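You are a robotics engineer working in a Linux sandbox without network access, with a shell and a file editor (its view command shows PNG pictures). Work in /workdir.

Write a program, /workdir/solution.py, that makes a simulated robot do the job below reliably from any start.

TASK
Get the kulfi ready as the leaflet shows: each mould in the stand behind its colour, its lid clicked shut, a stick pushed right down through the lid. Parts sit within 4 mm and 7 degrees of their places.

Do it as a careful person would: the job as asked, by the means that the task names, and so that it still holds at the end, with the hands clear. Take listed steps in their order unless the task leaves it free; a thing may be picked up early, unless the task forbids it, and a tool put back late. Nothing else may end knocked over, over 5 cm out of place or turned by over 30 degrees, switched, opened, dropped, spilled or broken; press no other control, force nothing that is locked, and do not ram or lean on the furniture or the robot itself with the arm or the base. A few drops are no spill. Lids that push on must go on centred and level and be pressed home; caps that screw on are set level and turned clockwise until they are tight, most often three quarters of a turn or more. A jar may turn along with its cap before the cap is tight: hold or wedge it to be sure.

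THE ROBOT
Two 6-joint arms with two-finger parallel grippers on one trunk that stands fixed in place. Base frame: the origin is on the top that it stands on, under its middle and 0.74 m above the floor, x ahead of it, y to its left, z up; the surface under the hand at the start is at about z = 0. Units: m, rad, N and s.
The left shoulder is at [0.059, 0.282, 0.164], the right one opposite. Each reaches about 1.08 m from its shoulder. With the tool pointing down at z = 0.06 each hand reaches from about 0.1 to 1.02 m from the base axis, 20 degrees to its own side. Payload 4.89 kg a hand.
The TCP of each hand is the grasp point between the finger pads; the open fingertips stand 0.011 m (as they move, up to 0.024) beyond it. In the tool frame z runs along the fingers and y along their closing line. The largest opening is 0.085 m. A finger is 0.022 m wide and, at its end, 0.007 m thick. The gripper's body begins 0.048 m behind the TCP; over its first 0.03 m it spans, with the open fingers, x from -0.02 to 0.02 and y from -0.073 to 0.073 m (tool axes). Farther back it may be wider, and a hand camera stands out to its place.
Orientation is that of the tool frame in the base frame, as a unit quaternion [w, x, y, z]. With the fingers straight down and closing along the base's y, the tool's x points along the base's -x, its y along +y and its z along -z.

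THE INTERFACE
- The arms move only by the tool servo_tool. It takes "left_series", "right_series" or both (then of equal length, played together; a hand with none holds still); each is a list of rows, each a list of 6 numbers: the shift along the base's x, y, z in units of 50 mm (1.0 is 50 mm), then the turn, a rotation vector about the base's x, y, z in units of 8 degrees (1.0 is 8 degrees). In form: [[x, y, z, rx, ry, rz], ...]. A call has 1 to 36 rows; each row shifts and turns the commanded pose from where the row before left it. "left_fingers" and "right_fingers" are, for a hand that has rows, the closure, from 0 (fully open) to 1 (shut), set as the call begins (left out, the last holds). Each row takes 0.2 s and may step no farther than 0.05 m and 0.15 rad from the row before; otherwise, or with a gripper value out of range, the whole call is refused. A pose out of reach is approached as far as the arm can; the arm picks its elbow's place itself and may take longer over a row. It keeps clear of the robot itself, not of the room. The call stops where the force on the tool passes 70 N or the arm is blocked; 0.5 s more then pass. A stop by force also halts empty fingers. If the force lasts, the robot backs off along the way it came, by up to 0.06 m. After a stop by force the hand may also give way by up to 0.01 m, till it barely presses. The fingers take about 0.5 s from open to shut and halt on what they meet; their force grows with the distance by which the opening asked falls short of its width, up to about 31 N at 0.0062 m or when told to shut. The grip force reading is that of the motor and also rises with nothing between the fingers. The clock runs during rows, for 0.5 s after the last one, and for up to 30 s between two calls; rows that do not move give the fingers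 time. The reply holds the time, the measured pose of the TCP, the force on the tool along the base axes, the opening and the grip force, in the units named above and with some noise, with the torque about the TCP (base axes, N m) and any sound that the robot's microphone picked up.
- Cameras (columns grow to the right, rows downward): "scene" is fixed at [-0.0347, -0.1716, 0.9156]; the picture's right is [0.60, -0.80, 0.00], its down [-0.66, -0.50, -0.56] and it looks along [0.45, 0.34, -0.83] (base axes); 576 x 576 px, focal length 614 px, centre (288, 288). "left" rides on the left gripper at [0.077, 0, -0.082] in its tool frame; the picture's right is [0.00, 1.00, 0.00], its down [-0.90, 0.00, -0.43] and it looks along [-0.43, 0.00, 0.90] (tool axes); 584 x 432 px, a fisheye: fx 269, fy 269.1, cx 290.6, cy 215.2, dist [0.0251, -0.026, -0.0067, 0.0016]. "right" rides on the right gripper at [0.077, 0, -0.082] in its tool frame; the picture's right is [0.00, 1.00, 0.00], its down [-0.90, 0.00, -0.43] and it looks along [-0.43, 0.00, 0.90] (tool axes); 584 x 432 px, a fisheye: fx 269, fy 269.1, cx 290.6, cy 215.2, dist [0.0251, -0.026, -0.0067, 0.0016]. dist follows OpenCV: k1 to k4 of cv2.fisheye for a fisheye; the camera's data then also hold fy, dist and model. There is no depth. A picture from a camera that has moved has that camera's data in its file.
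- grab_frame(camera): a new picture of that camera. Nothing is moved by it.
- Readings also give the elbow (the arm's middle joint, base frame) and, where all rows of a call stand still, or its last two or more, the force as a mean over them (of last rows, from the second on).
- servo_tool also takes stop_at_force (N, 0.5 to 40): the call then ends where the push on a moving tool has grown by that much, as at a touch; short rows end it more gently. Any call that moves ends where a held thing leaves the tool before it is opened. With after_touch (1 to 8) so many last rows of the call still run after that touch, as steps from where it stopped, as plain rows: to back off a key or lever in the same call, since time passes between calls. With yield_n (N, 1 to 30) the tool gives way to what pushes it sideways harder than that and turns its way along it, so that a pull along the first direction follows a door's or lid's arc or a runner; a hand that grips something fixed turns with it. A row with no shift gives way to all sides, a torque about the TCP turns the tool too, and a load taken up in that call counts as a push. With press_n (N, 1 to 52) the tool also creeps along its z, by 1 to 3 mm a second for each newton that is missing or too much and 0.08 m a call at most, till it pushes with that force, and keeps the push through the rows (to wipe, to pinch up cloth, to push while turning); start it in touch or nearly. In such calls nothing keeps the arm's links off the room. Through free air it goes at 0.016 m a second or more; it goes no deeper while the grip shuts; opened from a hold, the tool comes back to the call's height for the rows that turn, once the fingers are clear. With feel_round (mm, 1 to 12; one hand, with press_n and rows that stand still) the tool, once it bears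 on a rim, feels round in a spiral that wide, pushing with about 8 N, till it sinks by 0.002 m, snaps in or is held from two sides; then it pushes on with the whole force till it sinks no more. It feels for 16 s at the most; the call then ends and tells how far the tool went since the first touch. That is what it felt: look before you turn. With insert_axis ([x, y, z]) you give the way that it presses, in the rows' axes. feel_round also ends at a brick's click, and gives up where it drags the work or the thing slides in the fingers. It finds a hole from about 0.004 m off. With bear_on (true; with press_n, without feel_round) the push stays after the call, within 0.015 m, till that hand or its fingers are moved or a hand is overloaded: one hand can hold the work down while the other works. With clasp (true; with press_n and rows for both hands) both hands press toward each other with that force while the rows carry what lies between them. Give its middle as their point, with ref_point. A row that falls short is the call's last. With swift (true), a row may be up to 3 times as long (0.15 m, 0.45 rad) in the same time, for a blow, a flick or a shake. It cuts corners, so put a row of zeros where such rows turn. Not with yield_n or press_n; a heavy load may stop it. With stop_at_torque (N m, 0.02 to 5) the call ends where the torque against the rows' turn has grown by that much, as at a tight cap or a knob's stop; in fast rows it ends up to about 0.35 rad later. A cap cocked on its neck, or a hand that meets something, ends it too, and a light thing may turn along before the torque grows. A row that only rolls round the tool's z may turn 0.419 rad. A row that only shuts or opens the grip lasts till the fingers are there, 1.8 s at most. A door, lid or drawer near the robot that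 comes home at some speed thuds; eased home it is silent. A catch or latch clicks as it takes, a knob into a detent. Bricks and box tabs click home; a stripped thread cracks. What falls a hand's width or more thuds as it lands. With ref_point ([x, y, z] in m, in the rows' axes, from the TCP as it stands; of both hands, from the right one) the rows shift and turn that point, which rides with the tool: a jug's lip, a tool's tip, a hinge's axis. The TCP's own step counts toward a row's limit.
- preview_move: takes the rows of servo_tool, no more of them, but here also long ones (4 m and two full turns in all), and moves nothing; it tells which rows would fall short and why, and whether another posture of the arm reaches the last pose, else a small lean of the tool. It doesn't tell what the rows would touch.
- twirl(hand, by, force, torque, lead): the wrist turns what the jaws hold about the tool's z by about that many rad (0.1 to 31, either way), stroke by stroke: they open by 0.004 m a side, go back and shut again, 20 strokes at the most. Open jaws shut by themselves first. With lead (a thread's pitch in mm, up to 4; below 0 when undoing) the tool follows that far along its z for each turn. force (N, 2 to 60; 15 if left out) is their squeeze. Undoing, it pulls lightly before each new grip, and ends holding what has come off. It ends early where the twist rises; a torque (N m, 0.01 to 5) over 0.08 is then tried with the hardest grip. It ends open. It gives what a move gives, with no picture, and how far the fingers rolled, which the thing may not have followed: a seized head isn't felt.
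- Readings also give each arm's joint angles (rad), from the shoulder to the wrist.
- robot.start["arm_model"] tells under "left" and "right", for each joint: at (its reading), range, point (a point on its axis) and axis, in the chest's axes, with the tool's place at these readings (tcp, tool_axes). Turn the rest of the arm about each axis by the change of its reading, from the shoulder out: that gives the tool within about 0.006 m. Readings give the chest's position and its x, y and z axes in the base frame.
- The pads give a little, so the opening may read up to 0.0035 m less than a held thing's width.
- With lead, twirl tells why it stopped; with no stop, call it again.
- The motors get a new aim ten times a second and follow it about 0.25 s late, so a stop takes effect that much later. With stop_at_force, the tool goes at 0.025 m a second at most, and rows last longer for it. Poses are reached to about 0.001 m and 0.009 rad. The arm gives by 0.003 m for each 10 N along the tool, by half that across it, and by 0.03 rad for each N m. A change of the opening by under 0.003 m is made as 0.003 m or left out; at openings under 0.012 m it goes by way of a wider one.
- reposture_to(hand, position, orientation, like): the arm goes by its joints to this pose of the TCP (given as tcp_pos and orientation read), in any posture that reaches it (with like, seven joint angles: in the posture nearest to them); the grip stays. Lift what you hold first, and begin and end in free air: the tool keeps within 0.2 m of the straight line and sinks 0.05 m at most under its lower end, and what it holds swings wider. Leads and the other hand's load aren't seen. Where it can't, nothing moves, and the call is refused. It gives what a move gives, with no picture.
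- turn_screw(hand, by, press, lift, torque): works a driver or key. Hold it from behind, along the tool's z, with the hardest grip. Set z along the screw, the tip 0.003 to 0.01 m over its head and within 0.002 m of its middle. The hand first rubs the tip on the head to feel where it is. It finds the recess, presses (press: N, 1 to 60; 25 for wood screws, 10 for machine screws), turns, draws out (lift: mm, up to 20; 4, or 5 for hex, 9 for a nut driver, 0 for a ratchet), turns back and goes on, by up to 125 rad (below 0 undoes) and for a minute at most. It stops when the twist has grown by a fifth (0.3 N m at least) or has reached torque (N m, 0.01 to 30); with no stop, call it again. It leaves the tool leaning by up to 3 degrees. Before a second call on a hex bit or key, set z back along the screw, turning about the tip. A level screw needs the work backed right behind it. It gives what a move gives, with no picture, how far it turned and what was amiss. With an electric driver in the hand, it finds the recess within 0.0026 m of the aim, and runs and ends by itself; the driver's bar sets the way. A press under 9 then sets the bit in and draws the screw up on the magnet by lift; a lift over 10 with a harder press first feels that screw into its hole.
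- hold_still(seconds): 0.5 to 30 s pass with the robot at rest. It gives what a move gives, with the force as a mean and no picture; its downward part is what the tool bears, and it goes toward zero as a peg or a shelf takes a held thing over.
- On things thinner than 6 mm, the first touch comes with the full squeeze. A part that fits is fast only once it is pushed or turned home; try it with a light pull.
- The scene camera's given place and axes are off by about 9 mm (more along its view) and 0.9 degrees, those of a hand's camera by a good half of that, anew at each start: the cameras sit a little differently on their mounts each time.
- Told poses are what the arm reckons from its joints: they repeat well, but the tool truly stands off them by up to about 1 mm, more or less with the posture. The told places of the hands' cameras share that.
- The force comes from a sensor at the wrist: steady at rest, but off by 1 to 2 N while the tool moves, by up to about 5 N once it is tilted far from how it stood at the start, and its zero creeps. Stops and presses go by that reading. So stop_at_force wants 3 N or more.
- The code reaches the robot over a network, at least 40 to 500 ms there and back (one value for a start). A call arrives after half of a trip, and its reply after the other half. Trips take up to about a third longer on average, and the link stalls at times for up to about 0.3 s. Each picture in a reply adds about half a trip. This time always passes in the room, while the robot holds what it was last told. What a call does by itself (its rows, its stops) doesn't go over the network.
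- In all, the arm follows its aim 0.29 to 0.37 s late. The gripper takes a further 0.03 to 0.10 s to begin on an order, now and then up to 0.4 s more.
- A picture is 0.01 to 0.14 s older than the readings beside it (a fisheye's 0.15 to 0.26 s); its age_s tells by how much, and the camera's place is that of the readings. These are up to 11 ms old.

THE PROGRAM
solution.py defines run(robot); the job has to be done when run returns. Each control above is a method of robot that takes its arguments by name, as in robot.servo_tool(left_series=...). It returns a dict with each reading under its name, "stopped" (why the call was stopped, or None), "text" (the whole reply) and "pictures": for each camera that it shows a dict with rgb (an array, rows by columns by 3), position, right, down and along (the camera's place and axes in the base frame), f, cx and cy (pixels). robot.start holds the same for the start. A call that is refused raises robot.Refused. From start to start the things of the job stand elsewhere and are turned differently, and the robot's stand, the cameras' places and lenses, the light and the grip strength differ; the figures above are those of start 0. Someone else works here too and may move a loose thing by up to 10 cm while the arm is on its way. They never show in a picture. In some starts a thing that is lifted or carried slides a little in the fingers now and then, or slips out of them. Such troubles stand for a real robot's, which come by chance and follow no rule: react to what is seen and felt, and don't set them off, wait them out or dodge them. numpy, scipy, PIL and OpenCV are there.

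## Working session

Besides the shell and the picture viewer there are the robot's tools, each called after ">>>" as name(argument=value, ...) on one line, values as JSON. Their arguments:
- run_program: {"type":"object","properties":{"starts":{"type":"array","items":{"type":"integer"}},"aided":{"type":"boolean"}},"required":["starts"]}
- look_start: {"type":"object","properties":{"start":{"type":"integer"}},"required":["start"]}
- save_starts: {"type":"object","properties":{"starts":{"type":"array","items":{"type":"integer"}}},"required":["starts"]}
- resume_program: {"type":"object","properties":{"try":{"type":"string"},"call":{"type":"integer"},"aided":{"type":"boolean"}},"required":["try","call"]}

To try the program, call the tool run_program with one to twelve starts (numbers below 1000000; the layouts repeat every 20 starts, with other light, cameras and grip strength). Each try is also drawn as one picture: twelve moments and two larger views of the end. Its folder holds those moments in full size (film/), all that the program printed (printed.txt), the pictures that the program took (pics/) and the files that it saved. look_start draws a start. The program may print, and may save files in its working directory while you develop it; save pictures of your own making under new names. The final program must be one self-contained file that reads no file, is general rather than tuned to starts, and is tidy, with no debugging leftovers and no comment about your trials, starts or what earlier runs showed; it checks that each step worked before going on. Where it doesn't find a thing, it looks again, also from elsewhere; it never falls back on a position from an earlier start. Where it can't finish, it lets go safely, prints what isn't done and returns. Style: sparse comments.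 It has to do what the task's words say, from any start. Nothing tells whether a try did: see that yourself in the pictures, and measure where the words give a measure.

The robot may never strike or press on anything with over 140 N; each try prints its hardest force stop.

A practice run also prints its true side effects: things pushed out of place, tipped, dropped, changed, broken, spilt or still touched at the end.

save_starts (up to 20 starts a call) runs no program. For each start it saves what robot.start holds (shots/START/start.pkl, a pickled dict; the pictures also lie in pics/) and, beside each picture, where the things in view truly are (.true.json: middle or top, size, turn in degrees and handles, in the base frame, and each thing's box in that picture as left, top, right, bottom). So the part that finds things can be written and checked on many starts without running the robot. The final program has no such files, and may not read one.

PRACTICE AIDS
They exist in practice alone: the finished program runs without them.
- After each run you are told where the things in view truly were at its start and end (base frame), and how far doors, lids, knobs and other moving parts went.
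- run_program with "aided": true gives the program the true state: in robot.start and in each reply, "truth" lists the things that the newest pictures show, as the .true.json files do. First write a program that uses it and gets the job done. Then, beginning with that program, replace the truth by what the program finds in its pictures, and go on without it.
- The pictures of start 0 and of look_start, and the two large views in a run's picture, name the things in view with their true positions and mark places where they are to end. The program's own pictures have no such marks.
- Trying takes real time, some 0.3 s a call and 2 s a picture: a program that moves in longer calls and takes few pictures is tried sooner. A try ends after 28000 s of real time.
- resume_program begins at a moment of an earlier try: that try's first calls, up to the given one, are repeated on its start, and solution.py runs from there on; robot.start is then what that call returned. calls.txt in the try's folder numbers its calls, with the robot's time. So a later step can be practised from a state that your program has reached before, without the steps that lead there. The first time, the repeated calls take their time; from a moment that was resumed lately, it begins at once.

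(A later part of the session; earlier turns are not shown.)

```bash
cd /workdir && cat src/20_vision.py
```

```text
# ---------------------------------------------------------------- pictures

class View:
    """A picture of the hand camera, white-balanced, with the camera's pose corrected by the mount's error."""

    def __init__(self, picture, mount, gain, pose, gap):
        self.picture, self.pose, self.gap = picture, pose, gap
        self.told = Rotation.from_matrix(np.array([picture[k] for k in ("right", "down", "along")]).T).as_matrix()
        self.focal = np.array([picture["f"], picture["fy"]])
        self.centre = np.array([picture["cx"], picture["cy"]])
        self.aim(mount)
        self.develop(gain)

    def aim(self, mount):
        self.eye = self.picture["position"] + self.told @ mount[:3]
        self.axes = self.told @ turn(mount[3:])

    def develop(self, gain):
        raw = self.picture["rgb"].astype(np.float32) * np.float32(gain / 255)
        self.rgb = cv2.GaussianBlur(raw, (0, 0), 0.7)
        self.tints = {}
        self.free = np.zeros(raw.shape[:2], np.float32)
        cv2.circle(self.free, tuple(int(c) for c in self.centre), int(1.04 * self.focal[0]), 1.0, -1)
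        for (low, high), side in product(finger_blocks(self.gap), (1, -1)):
            corners = np.array(list(product(*zip(low - 0.001, high + 0.001)))) * [1, side, 1]
            self.cover(self.pose.position + corners @ self.pose.rotation.T)
        body = np.array(list(product((-0.03, 0.04), (-0.04, 0.04), (-0.1, -0.075))))
        self.cover(self.pose.position + body @ self.pose.rotation.T)
        outward = heading(self.pose.arm_plane() - np.pi / 2)
        housing = Part("stick", ARM_BASE + UP * SHOULDER_Z + outward * HOUSING.length, outward, shape=HOUSING)
        for a, b in pairwise(housing.surface(24).reshape(-1, 24, 3)):
            self.cover(np.r_[a, b])

    def cover(self, points):
        cv2.fillConvexPoly(self.free, cv2.convexHull(self.project(points).round().astype(np.int32)), 0.0)

    def without(self, parts):
        """This view with the pixels of the given parts left out."""
        view = object.__new__(View)
        view.__dict__.update(self.__dict__, free=self.free.copy())
        for part in parts:
            view.cover(part.surface(24))
        view.free = cv2.erode(view.free, np.ones((3, 3)))
        return view

    def project(self, points):
        local = (points - self.eye) @ self.axes
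        radius = np.hypot(local[..., 0], local[..., 1]) + 1e-9
        angle = np.minimum(np.arctan2(radius, local[..., 2]), 1.4)
        bent = angle * np.polyval([*self.picture["dist"][::-1], 1.0], angle * angle)
        return local[..., :2] * (bent / radius)[..., None] * self.focal + self.centre

    @staticmethod
    def pixels(image, uv):
        flat = np.ascontiguousarray(uv, np.float32).reshape(-1, 2)
        padded = np.pad(flat, ((0, -len(flat) % 1024), (0, 0))).reshape(-1, 1024, 2)
        values = cv2.remap(image, padded, None, cv2.INTER_LINEAR)
        return values.reshape(-1, *image.shape[2:])[:len(flat)].reshape(uv.shape[:-1] + image.shape[2:])

    def meet(self, ray, z):
        return self.eye + ray * (z - self.eye[2]) / ray[2]

    def sample(self, image, points):
        return self.pixels(image, self.project(points))

    def tint(self, kind):
        """How much each pixel looks like that kind of part, from 0 to 1."""
        if kind not in self.tints:
            hue, saturation, value = cv2.split(cv2.cvtColor(cv2.GaussianBlur(self.rgb, (0, 0), 0.7), cv2.COLOR_RGB2HSV))
            if kind == "lid":
                tint = ramp(saturation, 0.3, 0.08) * ramp(value, 0.12, 0.3)
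            else:
                middle, full, none, pale, rich = TINTS[kind]
                tint = ramp(np.abs((hue - middle + 180) % 360 - 180), none, full)
                tint *= ramp(saturation, pale, rich) * ramp(value, 0.02, 0.06)
            self.tints[kind] = tint.astype(np.float32)
        return self.tints[kind]

    def step(self, uv, normals, reach):
        """The strength of the colour step across an outline, from 0 to 1."""
        a, b = self.pixels(self.rgb, uv + reach * normals), self.pixels(self.rgb, uv - reach * normals)
        change = np.linalg.norm(a - b, axis=-1) / (0.15 + np.linalg.norm(a + b, axis=-1) / 2)
        return change / (change + 0.12 * np.sqrt(reach))


# hue's middle, its full and its outer half-width, the saturations at which it starts and fully counts
TINTS = {"green": (100, 28, 48, 0.08, 0.2), "orange": (30, 9, 17, 0.38, 0.7), "pink": (332, 15, 24, 0.1, 0.22),
         "stick": (35, 8, 16, 0.2, 0.4)}


def white_balance(rgb):
    """The gain that makes the palest things in a picture grey."""
    pixels = rgb.reshape(-1, 3).astype(float)
    pixels = pixels[(pixels.max(1) < 250) & (pixels.min(1) > 20)]
    white = pixels[pixels[:, 2] >= np.percentile(pixels[:, 2], 95)].mean(0)
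    return white.mean() / white


def maximise(score, start, spread, rounds=10, count=160):
    """Cross-entropy search for the best parameters near the start; score rates a batch of them."""
    random = np.random.default_rng(0)
    mean, covariance = np.array(start, float), np.diag(np.square(spread))
    for _ in range(rounds):
        trials = mean + random.standard_normal((count, len(mean))) @ np.linalg.cholesky(covariance).T
        trials[0] = mean
        best = trials[np.argsort(-score(trials))[:count // 8]]
        weights = np.linspace(2, 0.1, len(best))
        weights /= weights.sum()
        covariance = 0.2 * covariance + 0.8 * (best - mean).T * weights @ (best - mean)
        mean = weights @ best
    return mean


def weighted(values, weights):
    return (values * weights).sum(-1) / (weights.sum(-1) + 1e-9)


def outline(view, shape, tops, axes, count=32):
    """Pixels, outward normals and weights of the silhouette and of the inner edges, for a batch of poses."""
    top_radius, foot_radius, length, lip = shape
    sight = view.eye - tops
    above = (sight * axes).sum(-1, keepdims=True)
    across = sight - above * axes
    near = unit(across + 1e-7)
    side = np.cross(axes, near)
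    cone = (top_radius + (top_radius - foot_radius) / length * above) / np.linalg.norm(across + 1e-7, axis=-1)[:, None]
    limit = np.arccos(np.clip(cone, -1, 1))
    angle = (np.arange(count) + 0.5) * 2 * np.pi / count - np.pi
    ring = np.cos(angle)[:, None] * near[:, None] + np.sin(angle)[:, None] * side[:, None]
    wall = np.abs(angle) < limit
    feet = tops - length * axes
    pieces = []
    for centres, radius, inset, faces in ((tops, top_radius, lip, above > 0), (feet, foot_radius, 0, above < -length)):
        uv = view.project(centres[:, None] + (radius - inset * (wall & faces))[..., None] * ring)
        pieces.append((uv, (np.roll(uv, -1, 1) - np.roll(uv, 1, 1)) / 2, wall ^ faces, wall & faces))
    share = np.linspace(0.1, 0.9, 3 + int(count * length / 0.4))[:, None]
    for sign in (1, -1):
        out = np.cos(limit) * near + sign * np.sin(limit) * side
        uv = view.project((tops + top_radius * out)[:, None] * share + (feet + foot_radius * out)[:, None] * (1 - share))
        shown = np.broadcast_to(np.abs(cone) < 1, uv.shape[:2])
        pieces.append((uv, np.gradient(uv, axis=1), shown, np.zeros_like(shown)))
    uv, tangents, outer, inner = (np.concatenate(p, 1) for p in zip(*pieces))
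    lengths = np.linalg.norm(tangents, axis=-1) + 1e-9
    normals = tangents[..., ::-1] * [1, -1] / lengths[..., None]
    normals *= np.sign(((uv - view.project((tops + feet) / 2)[:, None]) * normals).sum(-1, keepdims=True))
    return uv, normals, lengths * outer, lengths * inner


def rate_outline(view, kind, shape, tops, axes, reach, count):
    """How well each pose fits the picture by its edges and its colour's border, and how much of it is in view."""
    uv, normals, outer, inner = outline(view, shape, tops, axes, count)
    free = view.pixels(view.free, uv)
    score = weighted(view.step(uv, normals, reach), (outer + inner) * free)
    if kind in COLOURS:
        tint, share = view.tint(kind), min(0.15 * reach, 0.6)
        border = view.pixels(tint, uv - (reach + 0.5) * normals) - view.pixels(tint, uv + (reach + 0.5) * normals)
        score = (1 - share) * score + share * weighted(border, outer * free)
    elif kind == "lid":
        score = 0.6 * score + rate_lid_face(view, tops, axes)
    return score, weighted(free, outer)


def rate_lid_face(view, tops, axes):
    """How well a lid's face shows: white, with a dark hole, and with a bright rim only from below."""
    side = unit(np.cross(axes, [0.6, 0.7, 0.39]))
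    x, y, _ = heading(np.arange(8) * np.pi / 4).T[..., None]
    ring = x * side[:, None] + y * np.cross(axes, side)[:, None]
    facing = (unit(view.eye - tops) * axes).sum(1)
    holes, faces = (tops - depth * axes for depth in (LID_HOLE_DEPTH, LID.length * (facing[:, None] < 0)))
    uv = view.project(np.stack([holes[:, None] + 0 * ring, holes[:, None] + 0.008 * ring,
                                faces[:, None] + 0.018 * ring, faces[:, None] + 0.022 * ring]))
    hole, round_hole, inside, rim = view.pixels(view.rgb, uv).mean(-1) + 0.01
    free = view.pixels(view.free, uv)
    dark = ramp(1 - hole[:, 0] / np.sort(round_hole, 1)[:, 2], 0, 1)
    hollow = weighted(ramp(rim / inside, 0.97, 1.1) - 0.5, free[3]) * -np.sign(facing) + 0.5
    white = weighted(view.pixels(view.tint("lid"), uv[2]), free[2])
    shown = free[0, :, 0] * ramp(np.abs(facing), 0.15, 0.45)
    return 0.1 + shown * (0.28 * dark + 0.12 * hollow - 0.1) - 0.3 * ramp(white, 0.9, 0.2)


def streak(view, points, axes):
    """How much a thin bamboo-coloured line along the axes shows at the points; and whether they show."""
    side = unit(np.cross(points - view.eye, axes)) * 0.005
    uv = view.project(points)
    shift = view.project(points + side) - uv
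    colours = np.array([view.pixels(view.rgb, uv + s * shift) for s in (0, 1, -1)])
    middle, left, right = colours
    ridge = np.sqrt(np.maximum(((middle - left) * (middle - right)).sum(-1), 0))
    ridge /= 0.1 + np.linalg.norm(middle, axis=-1)
    yellow = colours @ np.float32([-0.6, 1.6, -1]) / (colours[..., 0] + 0.05)
    bamboo = view.pixels(view.tint("stick"), uv) * ramp(yellow[0] - yellow[1:].max(0), -0.005, 0.03)
    return ridge / (ridge + 0.08) * bamboo, view.pixels(view.free, uv)


def rate_streak(view, tops, axes):
    """The same for sticks; the foot of an upright one is taken to be hidden."""
    upright = axes[:, 2:] > 0.9
    drops = np.linspace(0.003, np.where(upright, 0.075, STICK.length - 0.003)[:, 0], 14).T
    drops = np.c_[drops, np.tile([-0.004, -0.01, STICK.length + 0.004, STICK.length + 0.01], (len(tops), 1))]
    line, free = streak(view, tops[:, None] - drops[..., None] * axes[:, None], axes[:, None])
    beyond = (line * free)[:, 14:] * np.where(upright, [1, 1, 0, 0], 1)
    return weighted(line[:, :14], free[:, :14]) - 0.1 * beyond.sum(1), free[:, :14].mean(1)


def rate(views, kind, tops, axes, reach=2.0, count=40, shape=None):
    """How well each pose fits the views that show it."""
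    axes = np.broadcast_to(axes, tops.shape)
    scores, shown = np.array([rate_streak(view, tops, axes) if kind == "stick" else
                              rate_outline(view, kind, shape or SHAPES[kind], tops, axes, reach, count)
                              for view in views]).transpose(1, 0, 2)
    shown = ramp(shown, 0.15, 0.4)
    mean = (scores * shown).sum(0) / np.maximum(shown.sum(0), min(len(views), 2))
    return (2 * mean + np.minimum(np.where(shown > 0.9, scores, 1).min(0), mean)) / 3


def fit(views, part, moves, tilts=(), pivot=0.0):
    """Refits a part; it may have made the moves, and the tilts about a point that far under its top."""
    moves, tilts = np.reshape(moves, (-1, 3)), np.reshape(tilts, (-1, 3))

    def poses(x):
        axes = Rotation.from_rotvec(x[:, len(moves):] @ tilts).apply(part.axis)
        return part.top + x[:, :len(moves)] @ moves + pivot * (axes - part.axis), axes

    def score(x, reach):
        return rate(views, part.kind, *poses(x), reach, shape=part.shape)

    size = len(moves) + len(tilts)
    x = maximise(lambda x: score(x, 2.5) - 0.002 * (x ** 2).sum(1), np.zeros(size), np.ones(size), 2 + size)
    x = maximise(lambda x: score(x, 1.0), x, np.full(size, 0.2), 3 + size)[None]
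    tops, axes = poses(x)
    return Part(part.kind, tops[0], axes[0], float(score(x, 2.0)[0]), part.shape)


def fit_freely(views, part, spread):
    side = unit(np.cross(part.axis, [0.6, 0.7, 0.39]))
    tilts = np.array([side, np.cross(part.axis, side)]) * spread / max(part.shape.length / 2, 0.024)
    return fit(views, part, np.eye(3) * spread, tilts, part.shape.length / 2)


def in_sight(views, part):
    return sum(view.sample(view.free, part.surface()).mean() > 0.6 for view in views) >= 2


def square(centre, radius):
    return np.array([centre[:2] - radius, centre[:2] + radius])


def level(size):
    return np.eye(3)[:2] * size


def strongest(parts, spacing, most, lever=0.0):
    """The best parts that differ by the spacing; with a lever, their axes count too."""
    kept = []
    for part in sorted(parts, key=lambda p: -p.score):
        if len(kept) < most and all(apart(part.middle, other.middle) + lever * np.linalg.norm(part.axis - other.axis)
                                    > spacing for other in kept):
            kept.append(part)
    return kept


# ---------------------------------------------------------------- the stand

def find_stand(view, colours=None):
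    """The stand by its three labels in a row and by the grey plate behind them."""
    step = 0.003
    points = grid(*WORK_AREA, step, PLATE_Z)
    uv = view.project(points)
    free = view.pixels(view.free, uv)
    maps = {kind: cv2.blur(view.pixels(view.tint(kind), uv) * free, (3, 3)) for kind in (*COLOURS, "lid")}
    plate = [(x, y) for x in (-0.112, -0.0375, 0.0375, 0.112) for y in (-0.045, -0.02, 0.009, 0.04, 0.07)]
    plate += [(x, -0.05) for x in COLUMNS]

    def mean_at(image, local, yaw):
        shifts = on_plate(np.array([[0, 0, yaw]]), np.array(local))[0, :, :2] / step
        return np.mean([np.roll(image, (-round(i), -round(j)), (0, 1)) for i, j in shifts], 0)

    best = Stand(np.zeros(3), COLOURS, -1.0)
    for yaw in np.radians(np.arange(0, 360, 4)):
        grey = mean_at(maps["lid"], plate, yaw)
        labels = {}
        for order in [colours] if colours else permutations(COLOURS):
            for kind, x in zip(order, COLUMNS):
                if (kind, x) not in labels:
                    strip = [(x + d, LABEL_ROW) for d in (-0.027, -0.009, 0.009, 0.027)]
                    labels[kind, x] = mean_at(maps[kind], strip, yaw)
            total = np.cbrt(np.prod([labels[key] + 0.02 for key in zip(order, COLUMNS)], 0)) * grey
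            i, j = np.unravel_index(total.argmax(), total.shape)
            if total[i, j] > best.score:
                best = Stand([*points[i, j, :2], yaw], order, float(total[i, j]))
    return best


def stand_edges(empty):
    """Points and outward normals, on the plate, of the labels' borders and of the empty holes."""
    points, normals = [], []
    for x in COLUMNS:
        for sign in (1, -1):
            for share in np.linspace(-0.92, 0.92, 12):
                points.append([x + share * LABEL_HALF[0], LABEL_ROW + sign * LABEL_HALF[1]])
                normals.append([0, sign])
            for share in np.linspace(-0.8, 0.8, 6):
                points.append([x + sign * LABEL_HALF[0], LABEL_ROW + share * LABEL_HALF[1]])
                normals.append([sign, 0])
    for centre in empty:
        for normal in heading(np.linspace(0, 2 * np.pi, 24, endpoint=False))[:, :2]:
            points.append(centre + HOLE_RADIUS * normal)
            normals.append(normal)
    return np.array(points), np.array(normals)


def fit_stand(view, stand, filled=(), spread=0.004):
    """Refits the stand; its score tells how clearly its labels and empty holes show where they should."""
    empty = [(x, y) for (kind, x), (row, y) in product(zip(stand.colours, COLUMNS), enumerate(ROWS))
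             if (kind, row) not in filled]
    points, normals = stand_edges(empty)
    labels = len(COLUMNS) * 36

    def score(poses, reach):
        uv = view.project(on_plate(poses, points))
        along = view.project(on_plate(poses, points + 0.001 * normals[:, ::-1] * [-1, 1])) - uv
        across = unit(along)[..., ::-1] * [1, -1]
        free = view.pixels(view.free, uv)
        return weighted(view.step(uv, across, reach), free) * ramp(free.mean(1), 0.1, 0.25)

    scale = np.array([spread, spread, spread * 8])
    pose = maximise(lambda p: score(p, 3.0), stand.pose, scale, 5)
    pose = maximise(lambda p: score(p, 1.0), pose, scale / 5, 6)
    inside = view.project(on_plate(pose[None], (points - 0.002 * normals)[:labels]))[0].reshape(3, -1, 2)
    free = view.pixels(view.free, inside)
    painted = np.array([view.pixels(view.tint(kind), uv) for kind, uv in zip(stand.colours, inside)])
    paint = weighted(painted.ravel(), free.ravel()) if free.sum() > 12 else 0.6
    return Stand(pose, stand.colours, float(score(pose[None], 1.5)[0] * ramp(paint, 0.2, 0.6)))


# ---------------------------------------------------------------- lids, moulds and sticks

def ring_mean(image, inner, outer):
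    radius = np.hypot(*np.mgrid[-int(outer):int(outer) + 1, -int(outer):int(outer) + 1])
    kernel = ((radius >= inner) & (radius <= outer)).astype(np.float32)
    return cv2.filter2D(image, -1, kernel / kernel.sum())


def peaks(score, size, least):
    i, j = np.nonzero((score == ndimage.maximum_filter(score, size)) & (score > least))
    order = np.argsort(-score[i, j])
    return i[order], j[order]


def dark_spots(view, area, z, ring):
    """Points at that height where the view shows a dark spot in an even white ring (in mm)."""
    points = grid(*area, 0.001, z)
    uv = view.project(points)
    white = view.pixels(view.rgb, uv).min(-1)
    disc = ring_mean(white, 7, ring)
    rough = np.sqrt(np.maximum(ring_mean(white * white, 7, ring) - disc * disc, 0))
    score = (disc - ring_mean(white, 0, 2) - rough) / (disc + 0.1)
    score *= ring_mean(view.pixels(view.tint("lid") * view.free, uv), 7, ring) > 0.6
    return points[peaks(score, 25, 0.1)][:14]


def find_level_lids(view):
    lids = [fit([view], Part("lid", top), level(0.001)) for top in dark_spots(view, WORK_AREA, LID_Z, 19)]
    return strongest([lid for lid in lids if lid.score > 0.6], 0.035, 12)


def lid_hole(view, top):
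    """The middle of the dark hole of a level lid, at the height of its top; None where it doesn't show."""
    centre = top - UP * LID_HOLE_DEPTH
    for _ in range(4):
        points = grid(centre - 0.009, centre + 0.009, 0.00025, centre[2])
        uv = view.project(points)
        grey = view.pixels(view.rgb, uv).mean(-1)
        radius = np.linalg.norm(points - centre, axis=-1)
        white, dark = np.percentile(grey[radius > 0.0065], 30), grey[radius < 0.005].min()
        if dark > 0.7 * white or view.pixels(view.free, uv).min() < 0.5:
            return None
        weights = np.maximum(0.55 * white + 0.45 * dark - grey, 0) * (radius < 0.006)
        centre = np.tensordot(weights, points, 2) / weights.sum()
    return centre + UP * LID_HOLE_DEPTH if apart(centre, top) < 0.005 else None


def calibrate(views, lids):
    """The error of the camera's mount and the lids' places, from their holes seen out of several poses."""
    tops, sightings = np.array([lid.top for lid in lids]), []
    for view in views:
        for lid in find_level_lids(view):
            gaps = np.linalg.norm(tops - lid.top, axis=1)
            hole = lid_hole(view, lid.top)
            if gaps.min() < 0.03 and hole is not None:
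                sightings.append((view, gaps.argmin(), view.project(hole - UP * LID_HOLE_DEPTH)))

    def residuals(x):
        for view in views:
            view.aim(x[:6])
        holes = np.c_[x[6:].reshape(-1, 2), tops[:, 2] - LID_HOLE_DEPTH]
        misses = [view.project(holes[k]) - uv for view, k, uv in sightings]
        return np.concatenate([*misses, x[:3] * 10, x[3:6] * 5, x[6:] - tops[:, :2].ravel()])

    x = np.r_[np.zeros(6), tops[:, :2].ravel()]
    for loss, scale in (("soft_l1", 1.0), ("cauchy", 0.4)):
        x = least_squares(residuals, x, loss=loss, f_scale=scale, x_scale=0.001).x
    good = np.linalg.norm(residuals(x)[:2 * len(sightings)].reshape(-1, 2), axis=1) < 0.8
    support = [sum(ok for ok, s in zip(good, sightings) if s[0] is view) for view in views]
    return x[:6], support


def rim_middle(view, top):
    """The exact middle of a mould's rim, seen from straight above, by where its colour ends."""
    outward = heading(np.linspace(0, 2 * np.pi, 72, endpoint=False))
    steps = np.linspace(-0.002, 0.002, 41)
    for _ in range(2):
        uv = view.project(top + outward[:, None] * (MOULD.top_radius + steps[:, None]))
        falls = -np.gradient(np.ptp(view.pixels(view.rgb, uv), axis=-1), axis=1)
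        edges = weighted(steps, np.maximum(falls - 0.5 * falls.max(1, keepdims=True), 0))
        shown = view.pixels(view.free, uv).min(1)
        shift = least_squares(lambda x: shown * (outward[:, :2] @ x[:2] + x[2] - 1000 * edges), np.zeros(3),
                              loss="cauchy", f_scale=0.25).x
        top = top + at_height(shift, 0.0) / 1000
    return top


def directions(tilts, step):
    return np.array([tipped(tilt, bearing) for tilt in tilts for bearing in
                     np.linspace(0, 2 * np.pi, 1 + int(360 / step * np.sin(np.radians(tilt))), endpoint=False)])


def best_of(views, kind, tops, axes):
    """The best few of many rough poses."""
    if not len(tops):
        return []
    scores = np.concatenate([rate(views, kind, tops[k:k + 4000], axes[k:k + 4000], 3.5, 16)
                             for k in range(0, len(tops), 4000)])
    order = [k for k in np.argsort(-scores)[:3000] if scores[k] > 0.6 * SURE[kind]]
    return strongest([Part(kind, tops[k], axes[k], scores[k]) for k in order], 0.025, 24, 0.03)


def rough_moulds(views, kind, area):
    middles = np.concatenate([grid(*area, 0.006, z).reshape(-1, 3) for z in (0.023, 0.044, 0.064)])
    tints = [view.sample(cv2.blur(np.maximum(view.tint(kind), 1 - view.free), (11, 11)), middles) for view in views]
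    shown = sum(view.sample(view.free * view.tint(kind), middles) for view in views)
    middles = middles[(np.min(tints, 0) > 0.6) & (shown > 0.6 * min(len(views), 2))][:1200]
    axes = directions((0, 50, 85, 180), 15)
    tops = middles[:, None] + axes * MOULD.length / 2
    return best_of(views, kind, tops.reshape(-1, 3), np.tile(axes, (len(middles), 1)))


def rough_lids(views, area):
    holes = np.array([view.meet(spot - view.eye, z) for view in views for spot in dark_spots(view, area, 0.02, 10)
                      for z in np.arange(0.002, 0.062, 0.005)]).reshape(-1, 1, 3)
    axes = directions((0, 20, 40, 60, 80), 25)
    axes = np.r_[axes, -axes]
    return best_of(views, "lid", (holes + axes * LID_HOLE_DEPTH).reshape(-1, 3), np.tile(axes, (len(holes), 1)))


def stick_lines(view, area):
    """Lines, on the board's level, along which the view shows something like a stick."""
    points = grid(*area, 0.0015, BOARD_Z)
    bearings = np.radians(np.arange(0, 180, 4))
    scores = []
    for x, y, _ in heading(bearings):
        line, free = streak(view, points, np.array([x, y, 0.0]))
        kernel = np.zeros((49, 49), np.float32)
        cv2.line(kernel, *(tuple(int(round(16 * (24 + s * 24 * c))) for c in (y, x)) for s in (1, -1)), 1.0, shift=4)
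        scores.append(cv2.filter2D((line * free).astype(np.float32), -1, kernel / kernel.sum()))
    scores = np.array(scores)
    i, j = (index[:25] for index in peaks(scores.max(0), 15, 0.22))
    return points[i, j], heading(bearings[scores[:, i, j].argmax(0)])


def rough_sticks(views, area):
    """Sticks where the planes meet in which two views see a line."""
    tops, axes = [], []
    for (a, (points, lines)), (b, others) in combinations([(view, stick_lines(view, area)) for view in views], 2):
        normals = unit(np.cross(others[0] - b.eye, others[1]))
        for point, line in zip(points, lines):
            crossings = unit(np.cross(normals, np.cross(point - a.eye, line)))
            depths = normals @ (b.eye - a.eye) / (normals @ (point - a.eye) + 1e-9)
            for axis, middle in zip(crossings * np.copysign(1, crossings[:, 2:]), a.eye + np.outer(depths, point - a.eye)):
                if -0.01 < middle[2] < 0.16:
                    tops += [middle + axis * shift for shift in np.arange(0.025, 0.09, 0.01)]
                    axes += [axis] * (len(tops) - len(axes))
    return best_of(views, "stick", np.array(tops), np.array(axes))


def find_standing_sticks(views, area):
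    points = grid(*area, 0.002, BOARD_Z + STICK.length)
    score = rate(views, "stick", points.reshape(-1, 3), UP).reshape(points.shape[:2])
    sticks = [fit(views, Part("stick", top), level(0.001)) for top in points[peaks(score, 11, 0.2)][:10]]
    return strongest([stick for stick in sticks if stick.score > SURE["stick"]], 0.02, 10)


def find_standing_moulds(view):
    points = grid(*WORK_AREA, 0.003, BOARD_Z + MOULD.length)
    moulds = []
    for kind in COLOURS:
        tops = points[ring_mean(view.sample(view.tint(kind) * view.free, points), 0, 6) > 0.45]
        rough = best_of([view], kind, tops, np.tile(UP, (len(tops), 1)))
        moulds += strongest([fit([view], part, level(0.002)) for part in rough[:6]], 0.03, len(ROWS))
    return [mould for mould in moulds if mould.score > SURE[mould.kind]]


def settled(views, part):
    """The part exactly level on the table, a board or the plate, where the pictures allow that."""
    if part.kind == "stick" or 10 < part.tilt < 170:
        return part
    floor = min((0.0, BOARD_Z, PLATE_Z), key=lambda z: abs(z + part.shape.length / 2 - part.middle[2]))
    flat = fit(views, resting(part.kind, at_height(part.middle, floor), UP * np.sign(part.axis[2])), level(0.001))
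    return flat if flat.score > part.score - 0.04 else part


def find_parts(views, area, kind, expected, possible):
    """The loose parts of one kind in any pose; expected ones are tried as well."""
    if kind in COLOURS:
        rough = rough_moulds(views, kind, area)[:12]
        rough += [part.flipped() for part in rough[:6]]
    elif kind == "lid":
        rough = rough_lids(views, area)
    else:
        rough, expected = rough_sticks(views, area), expected + find_standing_sticks(views, area)
    level_ones = [fit(views, part, level(0.002)) for part in expected if part.is_level]
    others = [fit_freely(views, part, 0.003) for part in rough + [part for part in expected if not part.is_level]]
    found = []
    for part in sorted(level_ones + others, key=lambda p: -p.score - 0.08 * p.is_level):
        if (min(part.score, rate(views, kind, part.top[None], part.axis, shape=part.shape)[0]) > part.sure
                and possible(part) and all(other.distance(part.middle) > 0 for other in found)):
            found.append(part if part.is_level else settled(views, part))
            views = [view.without([part]) for view in views]
    return found


def stick_end(view, stick):
    """The direction from the camera to the foot of a stick in the hand; None if unseen."""
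    step = 0.00025
    drops = np.arange(0.055, 0.16, step)[:, None]
    side = unit(np.cross(stick.top - view.eye, stick.axis))
    slants = np.linspace(-0.03, 0.03, 13)[:, None, None]
    lines = stick.top - drops * stick.axis + side * slants * (drops - 0.012)
    yellow = view.rgb[..., 0] - view.rgb[..., 2]
    flanks = np.minimum(*(view.sample(yellow, lines + sign * 0.006 * side) for sign in (1, -1)))
    ridges = view.sample(yellow, lines) - np.maximum(flanks, 0)
    ridge = ridges[ridges[:, :160].mean(1).argmax()]
    bright = np.median(ridge[:120])
    if bright < 0.04:
        return None
    end = np.cumsum(ridge - 0.5 * bright).argmax()
    start = max(end - 60, 0)
    end = start + np.cumsum(ridge[start:end + 40] - 0.5 * np.median(ridge[start:end + 1])).argmax()
    return unit(stick.top - drops[end] * stick.axis - view.eye)
```

```bash
cd /workdir && cat src/30_arm.py src/40_room.py
```

```text
# ---------------------------------------------------------------- the arm

def between(start, goals, step, angle):
    """Poses from the start through the goals, no farther apart than the step and the angle."""
    poses, last = [], start.coordinates()
    for goal in goals:
        change = goal.coordinates() - last
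        turning = np.linalg.norm(change[3:6]) + abs(change[6])
        count = int(np.ceil(max(np.linalg.norm(change[:3]) / step, turning / angle, 1)))
        poses += [Pose.of(last + change * (k + 1) / count) for k in range(count)]
        last = last + change
    return poses


class Arm:
    """One arm: pose is where it was last told to be, measured is where it says that it is."""

    def __init__(self, robot, side):
        self.robot, self.side = robot, side
        self.read(robot.start)
        self.pose, self.gap = self.measured, OPEN
        self.snapped = False

    def read(self, reply):
        w, x, y, z = reply[f"{self.side}_orientation"]
        self.measured = Pose(np.array(reply[f"{self.side}_tcp_pos"], float), Rotation.from_quat([x, y, z, w]).as_matrix())
        self.width = reply[f"{self.side}_grip_width"]
        self.force = np.array(reply[f"{self.side}_contact_force"], float)

    def rows(self, poses):
        rows = []
        for a, b in zip([self.pose, *poses], poses):
            turned = Rotation.from_matrix(b.rotation @ a.rotation.T).as_rotvec(degrees=True)
            rows.append(np.r_[(b.position - a.position) / 0.05, turned / 8].tolist())
        return rows

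    def can_follow(self, goals, lead=()):
        """Whether the arm can run through the goals; it may fall short on the way that leads there."""
        skipped = len(between(self.pose, lead, 0.09, 0.4))
        rows = self.rows(between(self.pose, [*lead, *goals], 0.09, 0.4))
        try:
            reply = self.robot.preview_move(**{f"{self.side}_series": rows})
        except self.robot.Refused:
            return False
        short = reply.get(f"{self.side} hand would fall short")
        return short is None or max(map(int, re.findall(r"\d+", str(short).split("(")[0])), default=len(rows)) < skipped

    def play(self, poses, **options):
        """Runs through the poses; returns why the arm stopped early, or None."""
        for first in range(0, len(poses), 36):
            batch = poses[first:first + 36]
            reply = self.robot.servo_tool(**{f"{self.side}_series": self.rows(batch),
                                             f"{self.side}_fingers": 1 - self.gap / OPEN}, **options)
            self.read(reply)
            self.snapped |= "snap" in str(reply.get("heard"))
            self.pose = self.measured if reply["stopped"] else batch[-1]
            if reply["stopped"]:
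                return reply["stopped"]
        return None

    def move(self, goals, step=0.04):
        """Moves through free air, with a short rest at each goal."""
        poses, start = [], self.pose
        for goal in goals:
            poses += between(start, [goal], step, 0.13) + [goal]
            start = goal
        stopped = self.play(poses + [start])
        if stopped:
            raise Setback(stopped)
        miss = self.measured.position - self.pose.position
        slant = Rotation.from_matrix(self.measured.rotation @ self.pose.rotation.T).magnitude()
        self.pose = self.pose.moved(miss / 3) if np.linalg.norm(miss) < 0.0015 and slant < 0.012 else self.measured
        if np.linalg.norm(miss) > 0.008:
            raise Setback("the arm fell short")

    def feel(self, goal, force, step=0.005):
        """Moves slowly to the goal; returns whether it met that force on the way."""
        start = self.pose
        stopped = self.play(between(start, [goal], step, 0.03) + [goal], stop_at_force=force)
        if stopped and "as much as was asked" not in stopped:
            raise Setback(stopped)
        if stopped:
            line = unit(goal.position - start.position)
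            self.pose = goal.moved(line * (line @ (self.measured.position - goal.position)))
        return bool(stopped)

    def push(self, force):
        """Leans on what the tool touches with about that force, by the arm's own give; returns how low it got."""
        goal = self.pose.at_height(self.measured.position[2] - force / STIFFNESS)
        self.play(between(self.pose, [goal], 0.003, 0.1) + [goal])
        lowest = self.measured.position[2]
        self.play([goal.at_height(lowest)])
        return lowest

    def feel_round(self, radius, force):
        """Presses down and searches sideways until the held thing sinks in."""
        self.play([self.pose] * 3, press_n=force, feel_round=radius * 1000, insert_axis=[0, 0, -1])
        self.pose = self.measured

    def fingers(self, gap):
        self.gap = gap
        self.play([self.pose] * 2)


# ---------------------------------------------------------------- what stands where, and ways past it

Grasp = namedtuple("Grasp", "part rotation depth width gap")
PALM = np.array([[-0.02, 0, -0.05], [0, 0, -0.05], [0.02, 0, -0.05], [0.03, 0, -0.07], [0.06, 0, -0.06]])


def hand_balls(gap):
    """Middles, in the tool frame, and radii of balls that cover the hand, its camera and the wrist."""
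    points = np.array([p for low, high in finger_blocks(gap) for p in
                       product(*(np.linspace(a, b, int((b - a) / 0.014) + 2) for a, b in zip(low, high)))])
    balls = np.array([[*CAMERA, 0.024], [0.045, 0, -0.1, 0.025], [0, 0, -0.11, 0.044], [0, 0, -0.155, 0.046],
                      [0, 0, -0.2, 0.055], [0, 0, -WRIST_LENGTH, 0.075]])
    return np.r_[points, points * [1, -1, 1], balls[:, :3]], np.r_[np.zeros(2 * len(points)), balls[:, 3]]


def off_the_floor(pose, part, width, gap):
    """The pose, raised so far that the fingertips stay off the floor on which the part rests."""
    across, closing, along = pose.rotation[2]
    lowest = pose.position[2] + along * fingertip(width) - 0.011 * abs(across) - gap / 2 * abs(closing)
    return pose.moved(UP * max(part.floor + GRIPS[part.kind].margin - lowest, 0))


def grasp_pose(grasp, part):
    """The hand's pose for a grasp, on the part as it was last seen."""
    rotation = turn(swing(grasp.part.axis, part.axis)) @ grasp.rotation
    position = part.top - part.axis * grasp.depth - rotation[:, 2] * (fingertip(grasp.width) - GRIPS[part.kind].from_tip)
    return off_the_floor(Pose(position, rotation), part, grasp.width, grasp.gap)


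def hand_axes(closing, along, lean):
    along = turn(closing * np.radians(lean)) @ along
    return np.array([np.cross(closing, along), closing, along]).T


def hover_over(pose, height, share):
    """A pose above the given one, set off so that the camera comes nearer to looking straight down on it."""
    return pose.moved(UP * height - share * at_height(pose.rotation @ CAMERA, 0.0))


def slant(rotation):
    return float(np.degrees(np.arccos(np.clip(-rotation[2, 2], -1, 1))))


def slant_cost(degrees):
    return 0.02 * degrees + 0.08 * max(degrees - 50, 0)


def awkwardness(pose):
    return slant_cost(slant(pose.rotation)) + 0.3 * abs(pose.coordinates()[6])


def grasps_across(part, relay):
    """Grasps with the cost of what follows: a part that can't be set upright is put down on the way (relay)."""
    kind, length = part.kind, SHAPES[part.kind].length
    level_line = unit(np.cross(UP, part.axis)) if not part.is_level else np.array([0.0, 1.0, 0.0])
    depths = [GRIPS[kind].depth] + [length / 2] * (relay and kind != "lid" and part.tilt > 45)
    for spin, lean in product(range(0, 360, 15), range(-180, 1 if kind == "stick" else 180, 15)):
        rotation = hand_axes(turn(part.axis * np.radians(spin)) @ level_line, -part.axis, lean)
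        if slant(rotation) > MOST_SLANT or (abs(lean) > MOST_SLANT and not relay):
            continue
        onward = min(tilt / 30 + slant_cost(abs(abs(lean) - tilt)) for tilt in (0, 90, 180))
        for depth, play in product(depths, (0.02, 0.011)):
            width = 2 * np.interp(depth, [0.01, length], SHAPES[kind][:2])
            if abs(rotation[2, 1]) * (width + play) < 0.45 * width + 0.001:
                cost = onward + 0.6 * (play < 0.02) + 2 * (kind == "lid" and lean != 0) + 3 * (depth != depths[0])
                yield cost, Grasp(part, rotation, depth, width, width + play)


def grasp_options(part, relay):
    options = list(grasps_across(part, relay))
    if part.kind == "stick" and part.tilt > 45:
        options += grasps_across(part.flipped(), relay)
    if relay and part.kind in COLOURS and abs(part.axis[2]) < 0.4:
        down = unit(part.axis * part.axis[2] - UP)
        options += [(7, Grasp(part, hand_axes(sign * part.axis, down, lean), MOULD.length / 2, MOULD.length, OPEN))
                    for sign, lean in product((1, -1), range(-45, 46, 15))]
    for cost, grasp in options:
        pose = grasp_pose(grasp, grasp.part)
        if part.distance(pose.position + PALM @ pose.rotation.T).min() > 0.002:
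            yield cost + awkwardness(pose), grasp


def cheapest(options, clearance, possible, most=300):
    """Of (cost, option) pairs, the possible one with the least cost, counting a want of clearance as cost."""
    waiting = []
    for cost, option in [*sorted(options, key=lambda pair: pair[0]), (np.inf, None)]:
        waiting.sort(key=lambda pair: -pair[0])
        while waiting and waiting[-1][0] <= cost:
            best, most = waiting.pop()[1], most - 1
            if most < 0 or possible(best):
                return best if most >= 0 else None
        if option is not None and (room := clearance(option)) > 0.001:
            waiting.append((cost + 200 * max(0.008 - room, 0), option))
    return None


class Room:
    def __init__(self):
        self.stand = self.holder = self.board = self.leaflet = None
        self.loose, self.spots = [], []
        self.stage = dict.fromkeys(SLOTS, EMPTY)

    def furnish(self, moulds, lids, sticks):
        """Places the lids' board, the sticks' holder and the leaflet by the parts, and notes free spots for later."""
        self.loose = moulds + lids + sticks
        middle = at_height(np.mean([lid.top for lid in lids], 0), 0.0)
        self.leaflet = (middle[0] + 0.168, self.stand.pose[1])
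        if len(sticks) > 3:
            a, b = max(combinations([stick.top for stick in sticks], 2), key=lambda pair: apart(*pair))
            yaw = np.arctan2(a[0] - b[0], b[1] - a[1])
            back = heading(yaw) * np.sign(heading(yaw) @ (a - middle))
            self.holder = Box(*((a + b) / 2 + 0.003 * back)[:2], yaw, (0.014, 0.108), HOLDER_Z)
            self.board = Box(*((a + b) / 2 - 0.086 * back)[:2], yaw, (0.12, 0.12), BOARD_Z)
        for group in (moulds, lids):
            spots = {tuple(np.round((a.top + b.top)[:2] / 2, 2)) for a, b in product(group, group)}
            self.spots += [at_height(spot, BOARD_Z) for spot in sorted(spots)]

    def finished(self, slot):
        """The parts of one place of the stand as they are to end, from below."""
        stick_z = SUNK_STICK_Z if self.stage[slot] != STICK_IN else SHUT_LID_Z + STICK.length
        return [Part(slot[0], self.stand.place(slot, SEATED_RIM_Z), shape=ABOVE_PLATE),
                Part("lid", self.stand.place(slot, SHUT_LID_Z)), Part("stick", self.stand.place(slot, stick_z))]

    def in_stand(self, besides=None):
        return [part for slot in SLOTS if slot != besides and self.stand
                for part in self.finished(slot)[:(0, 1, 2, 2, 3, 3)[self.stage[slot]]]]

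    def wanted(self, slot):
        return (slot[0], "lid", "lid", "stick", "stick", None)[self.stage[slot]]

    def can_rest(self, part):
        """Whether a part could be there, without floating and without being sunk into something."""
        if part.is_level:
            return part.kind != "stick" or self.holder is None or self.holder.distance(part.foot) < 0.005
        on_stand = self.stand.distance(at_height(part.middle, PLATE_Z)) < 0.025
        sunk = self.stand.distance(part.middle) < -0.006 and part.tilt > 45
        return -0.006 < part.floor < (0.1 if on_stand else 0.04) and not sunk

    def background_distance(self, points):
        """The distance from the wall and from the leaflet, which leans back from its foot."""
        x, y, z = points.T
        if self.leaflet is None:
            return np.minimum(WALL_X - x, y - WALL_Y)
        foot, middle = self.leaflet
        leaflet = np.max([0.87 * (foot + LEAFLET_SLOPE * z - x), z - LEAFLET_TOP, np.abs(y - middle) - LEAFLET_HALF], 0)
        return np.min([leaflet, WALL_X - x, y - WALL_Y], 0)

    def shoulder_room(self, poses):
        """The least distance of the parts from the housing at the foot of the upper arm, which swings low."""
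        points = np.concatenate([ARM_BASE + SHOULDER @ turn(UP * pose.arm_plane()).T for pose in poses])
        return min([0.03] + [part.distance(points).min() for part in (*self.loose, *self.in_stand())])

    def clearance(self, poses, gap, held=None, ignore=None, slot=None):
        """The least distance of the hand, and of what it holds, from everything known."""
        points, radii = hand_balls(gap)
        if held:
            points = np.r_[points, held.surface()]
            radii = np.pad(radii, (0, len(points) - len(radii)))
        points = np.concatenate([pose.position + points @ pose.rotation.T for pose in poses])
        radii = np.tile(radii, len(poses))
        floor = points[:, 2] - radii + np.where(radii > 0, -BOARD_Z, 0.008)
        least = min((self.background_distance(points) - radii).min(), floor.min(), 0.03)
        low = points[:, 2] - radii < 0.2
        if low.any():
            points, radii = points[low], radii[low]
            for thing in (self.stand, self.holder, *self.in_stand(slot), *self.loose):
                if thing and thing is not ignore:
                    least = min(least, (thing.distance(points) - radii).min())
            if self.board and (depth := (self.board.distance(points) - radii).min()) < -0.002:
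                least = min(least, depth)
        return least

    def room_at(self, pose, gap, **besides):
        return min(self.clearance([pose], gap, **besides), self.shoulder_room([pose]))
```

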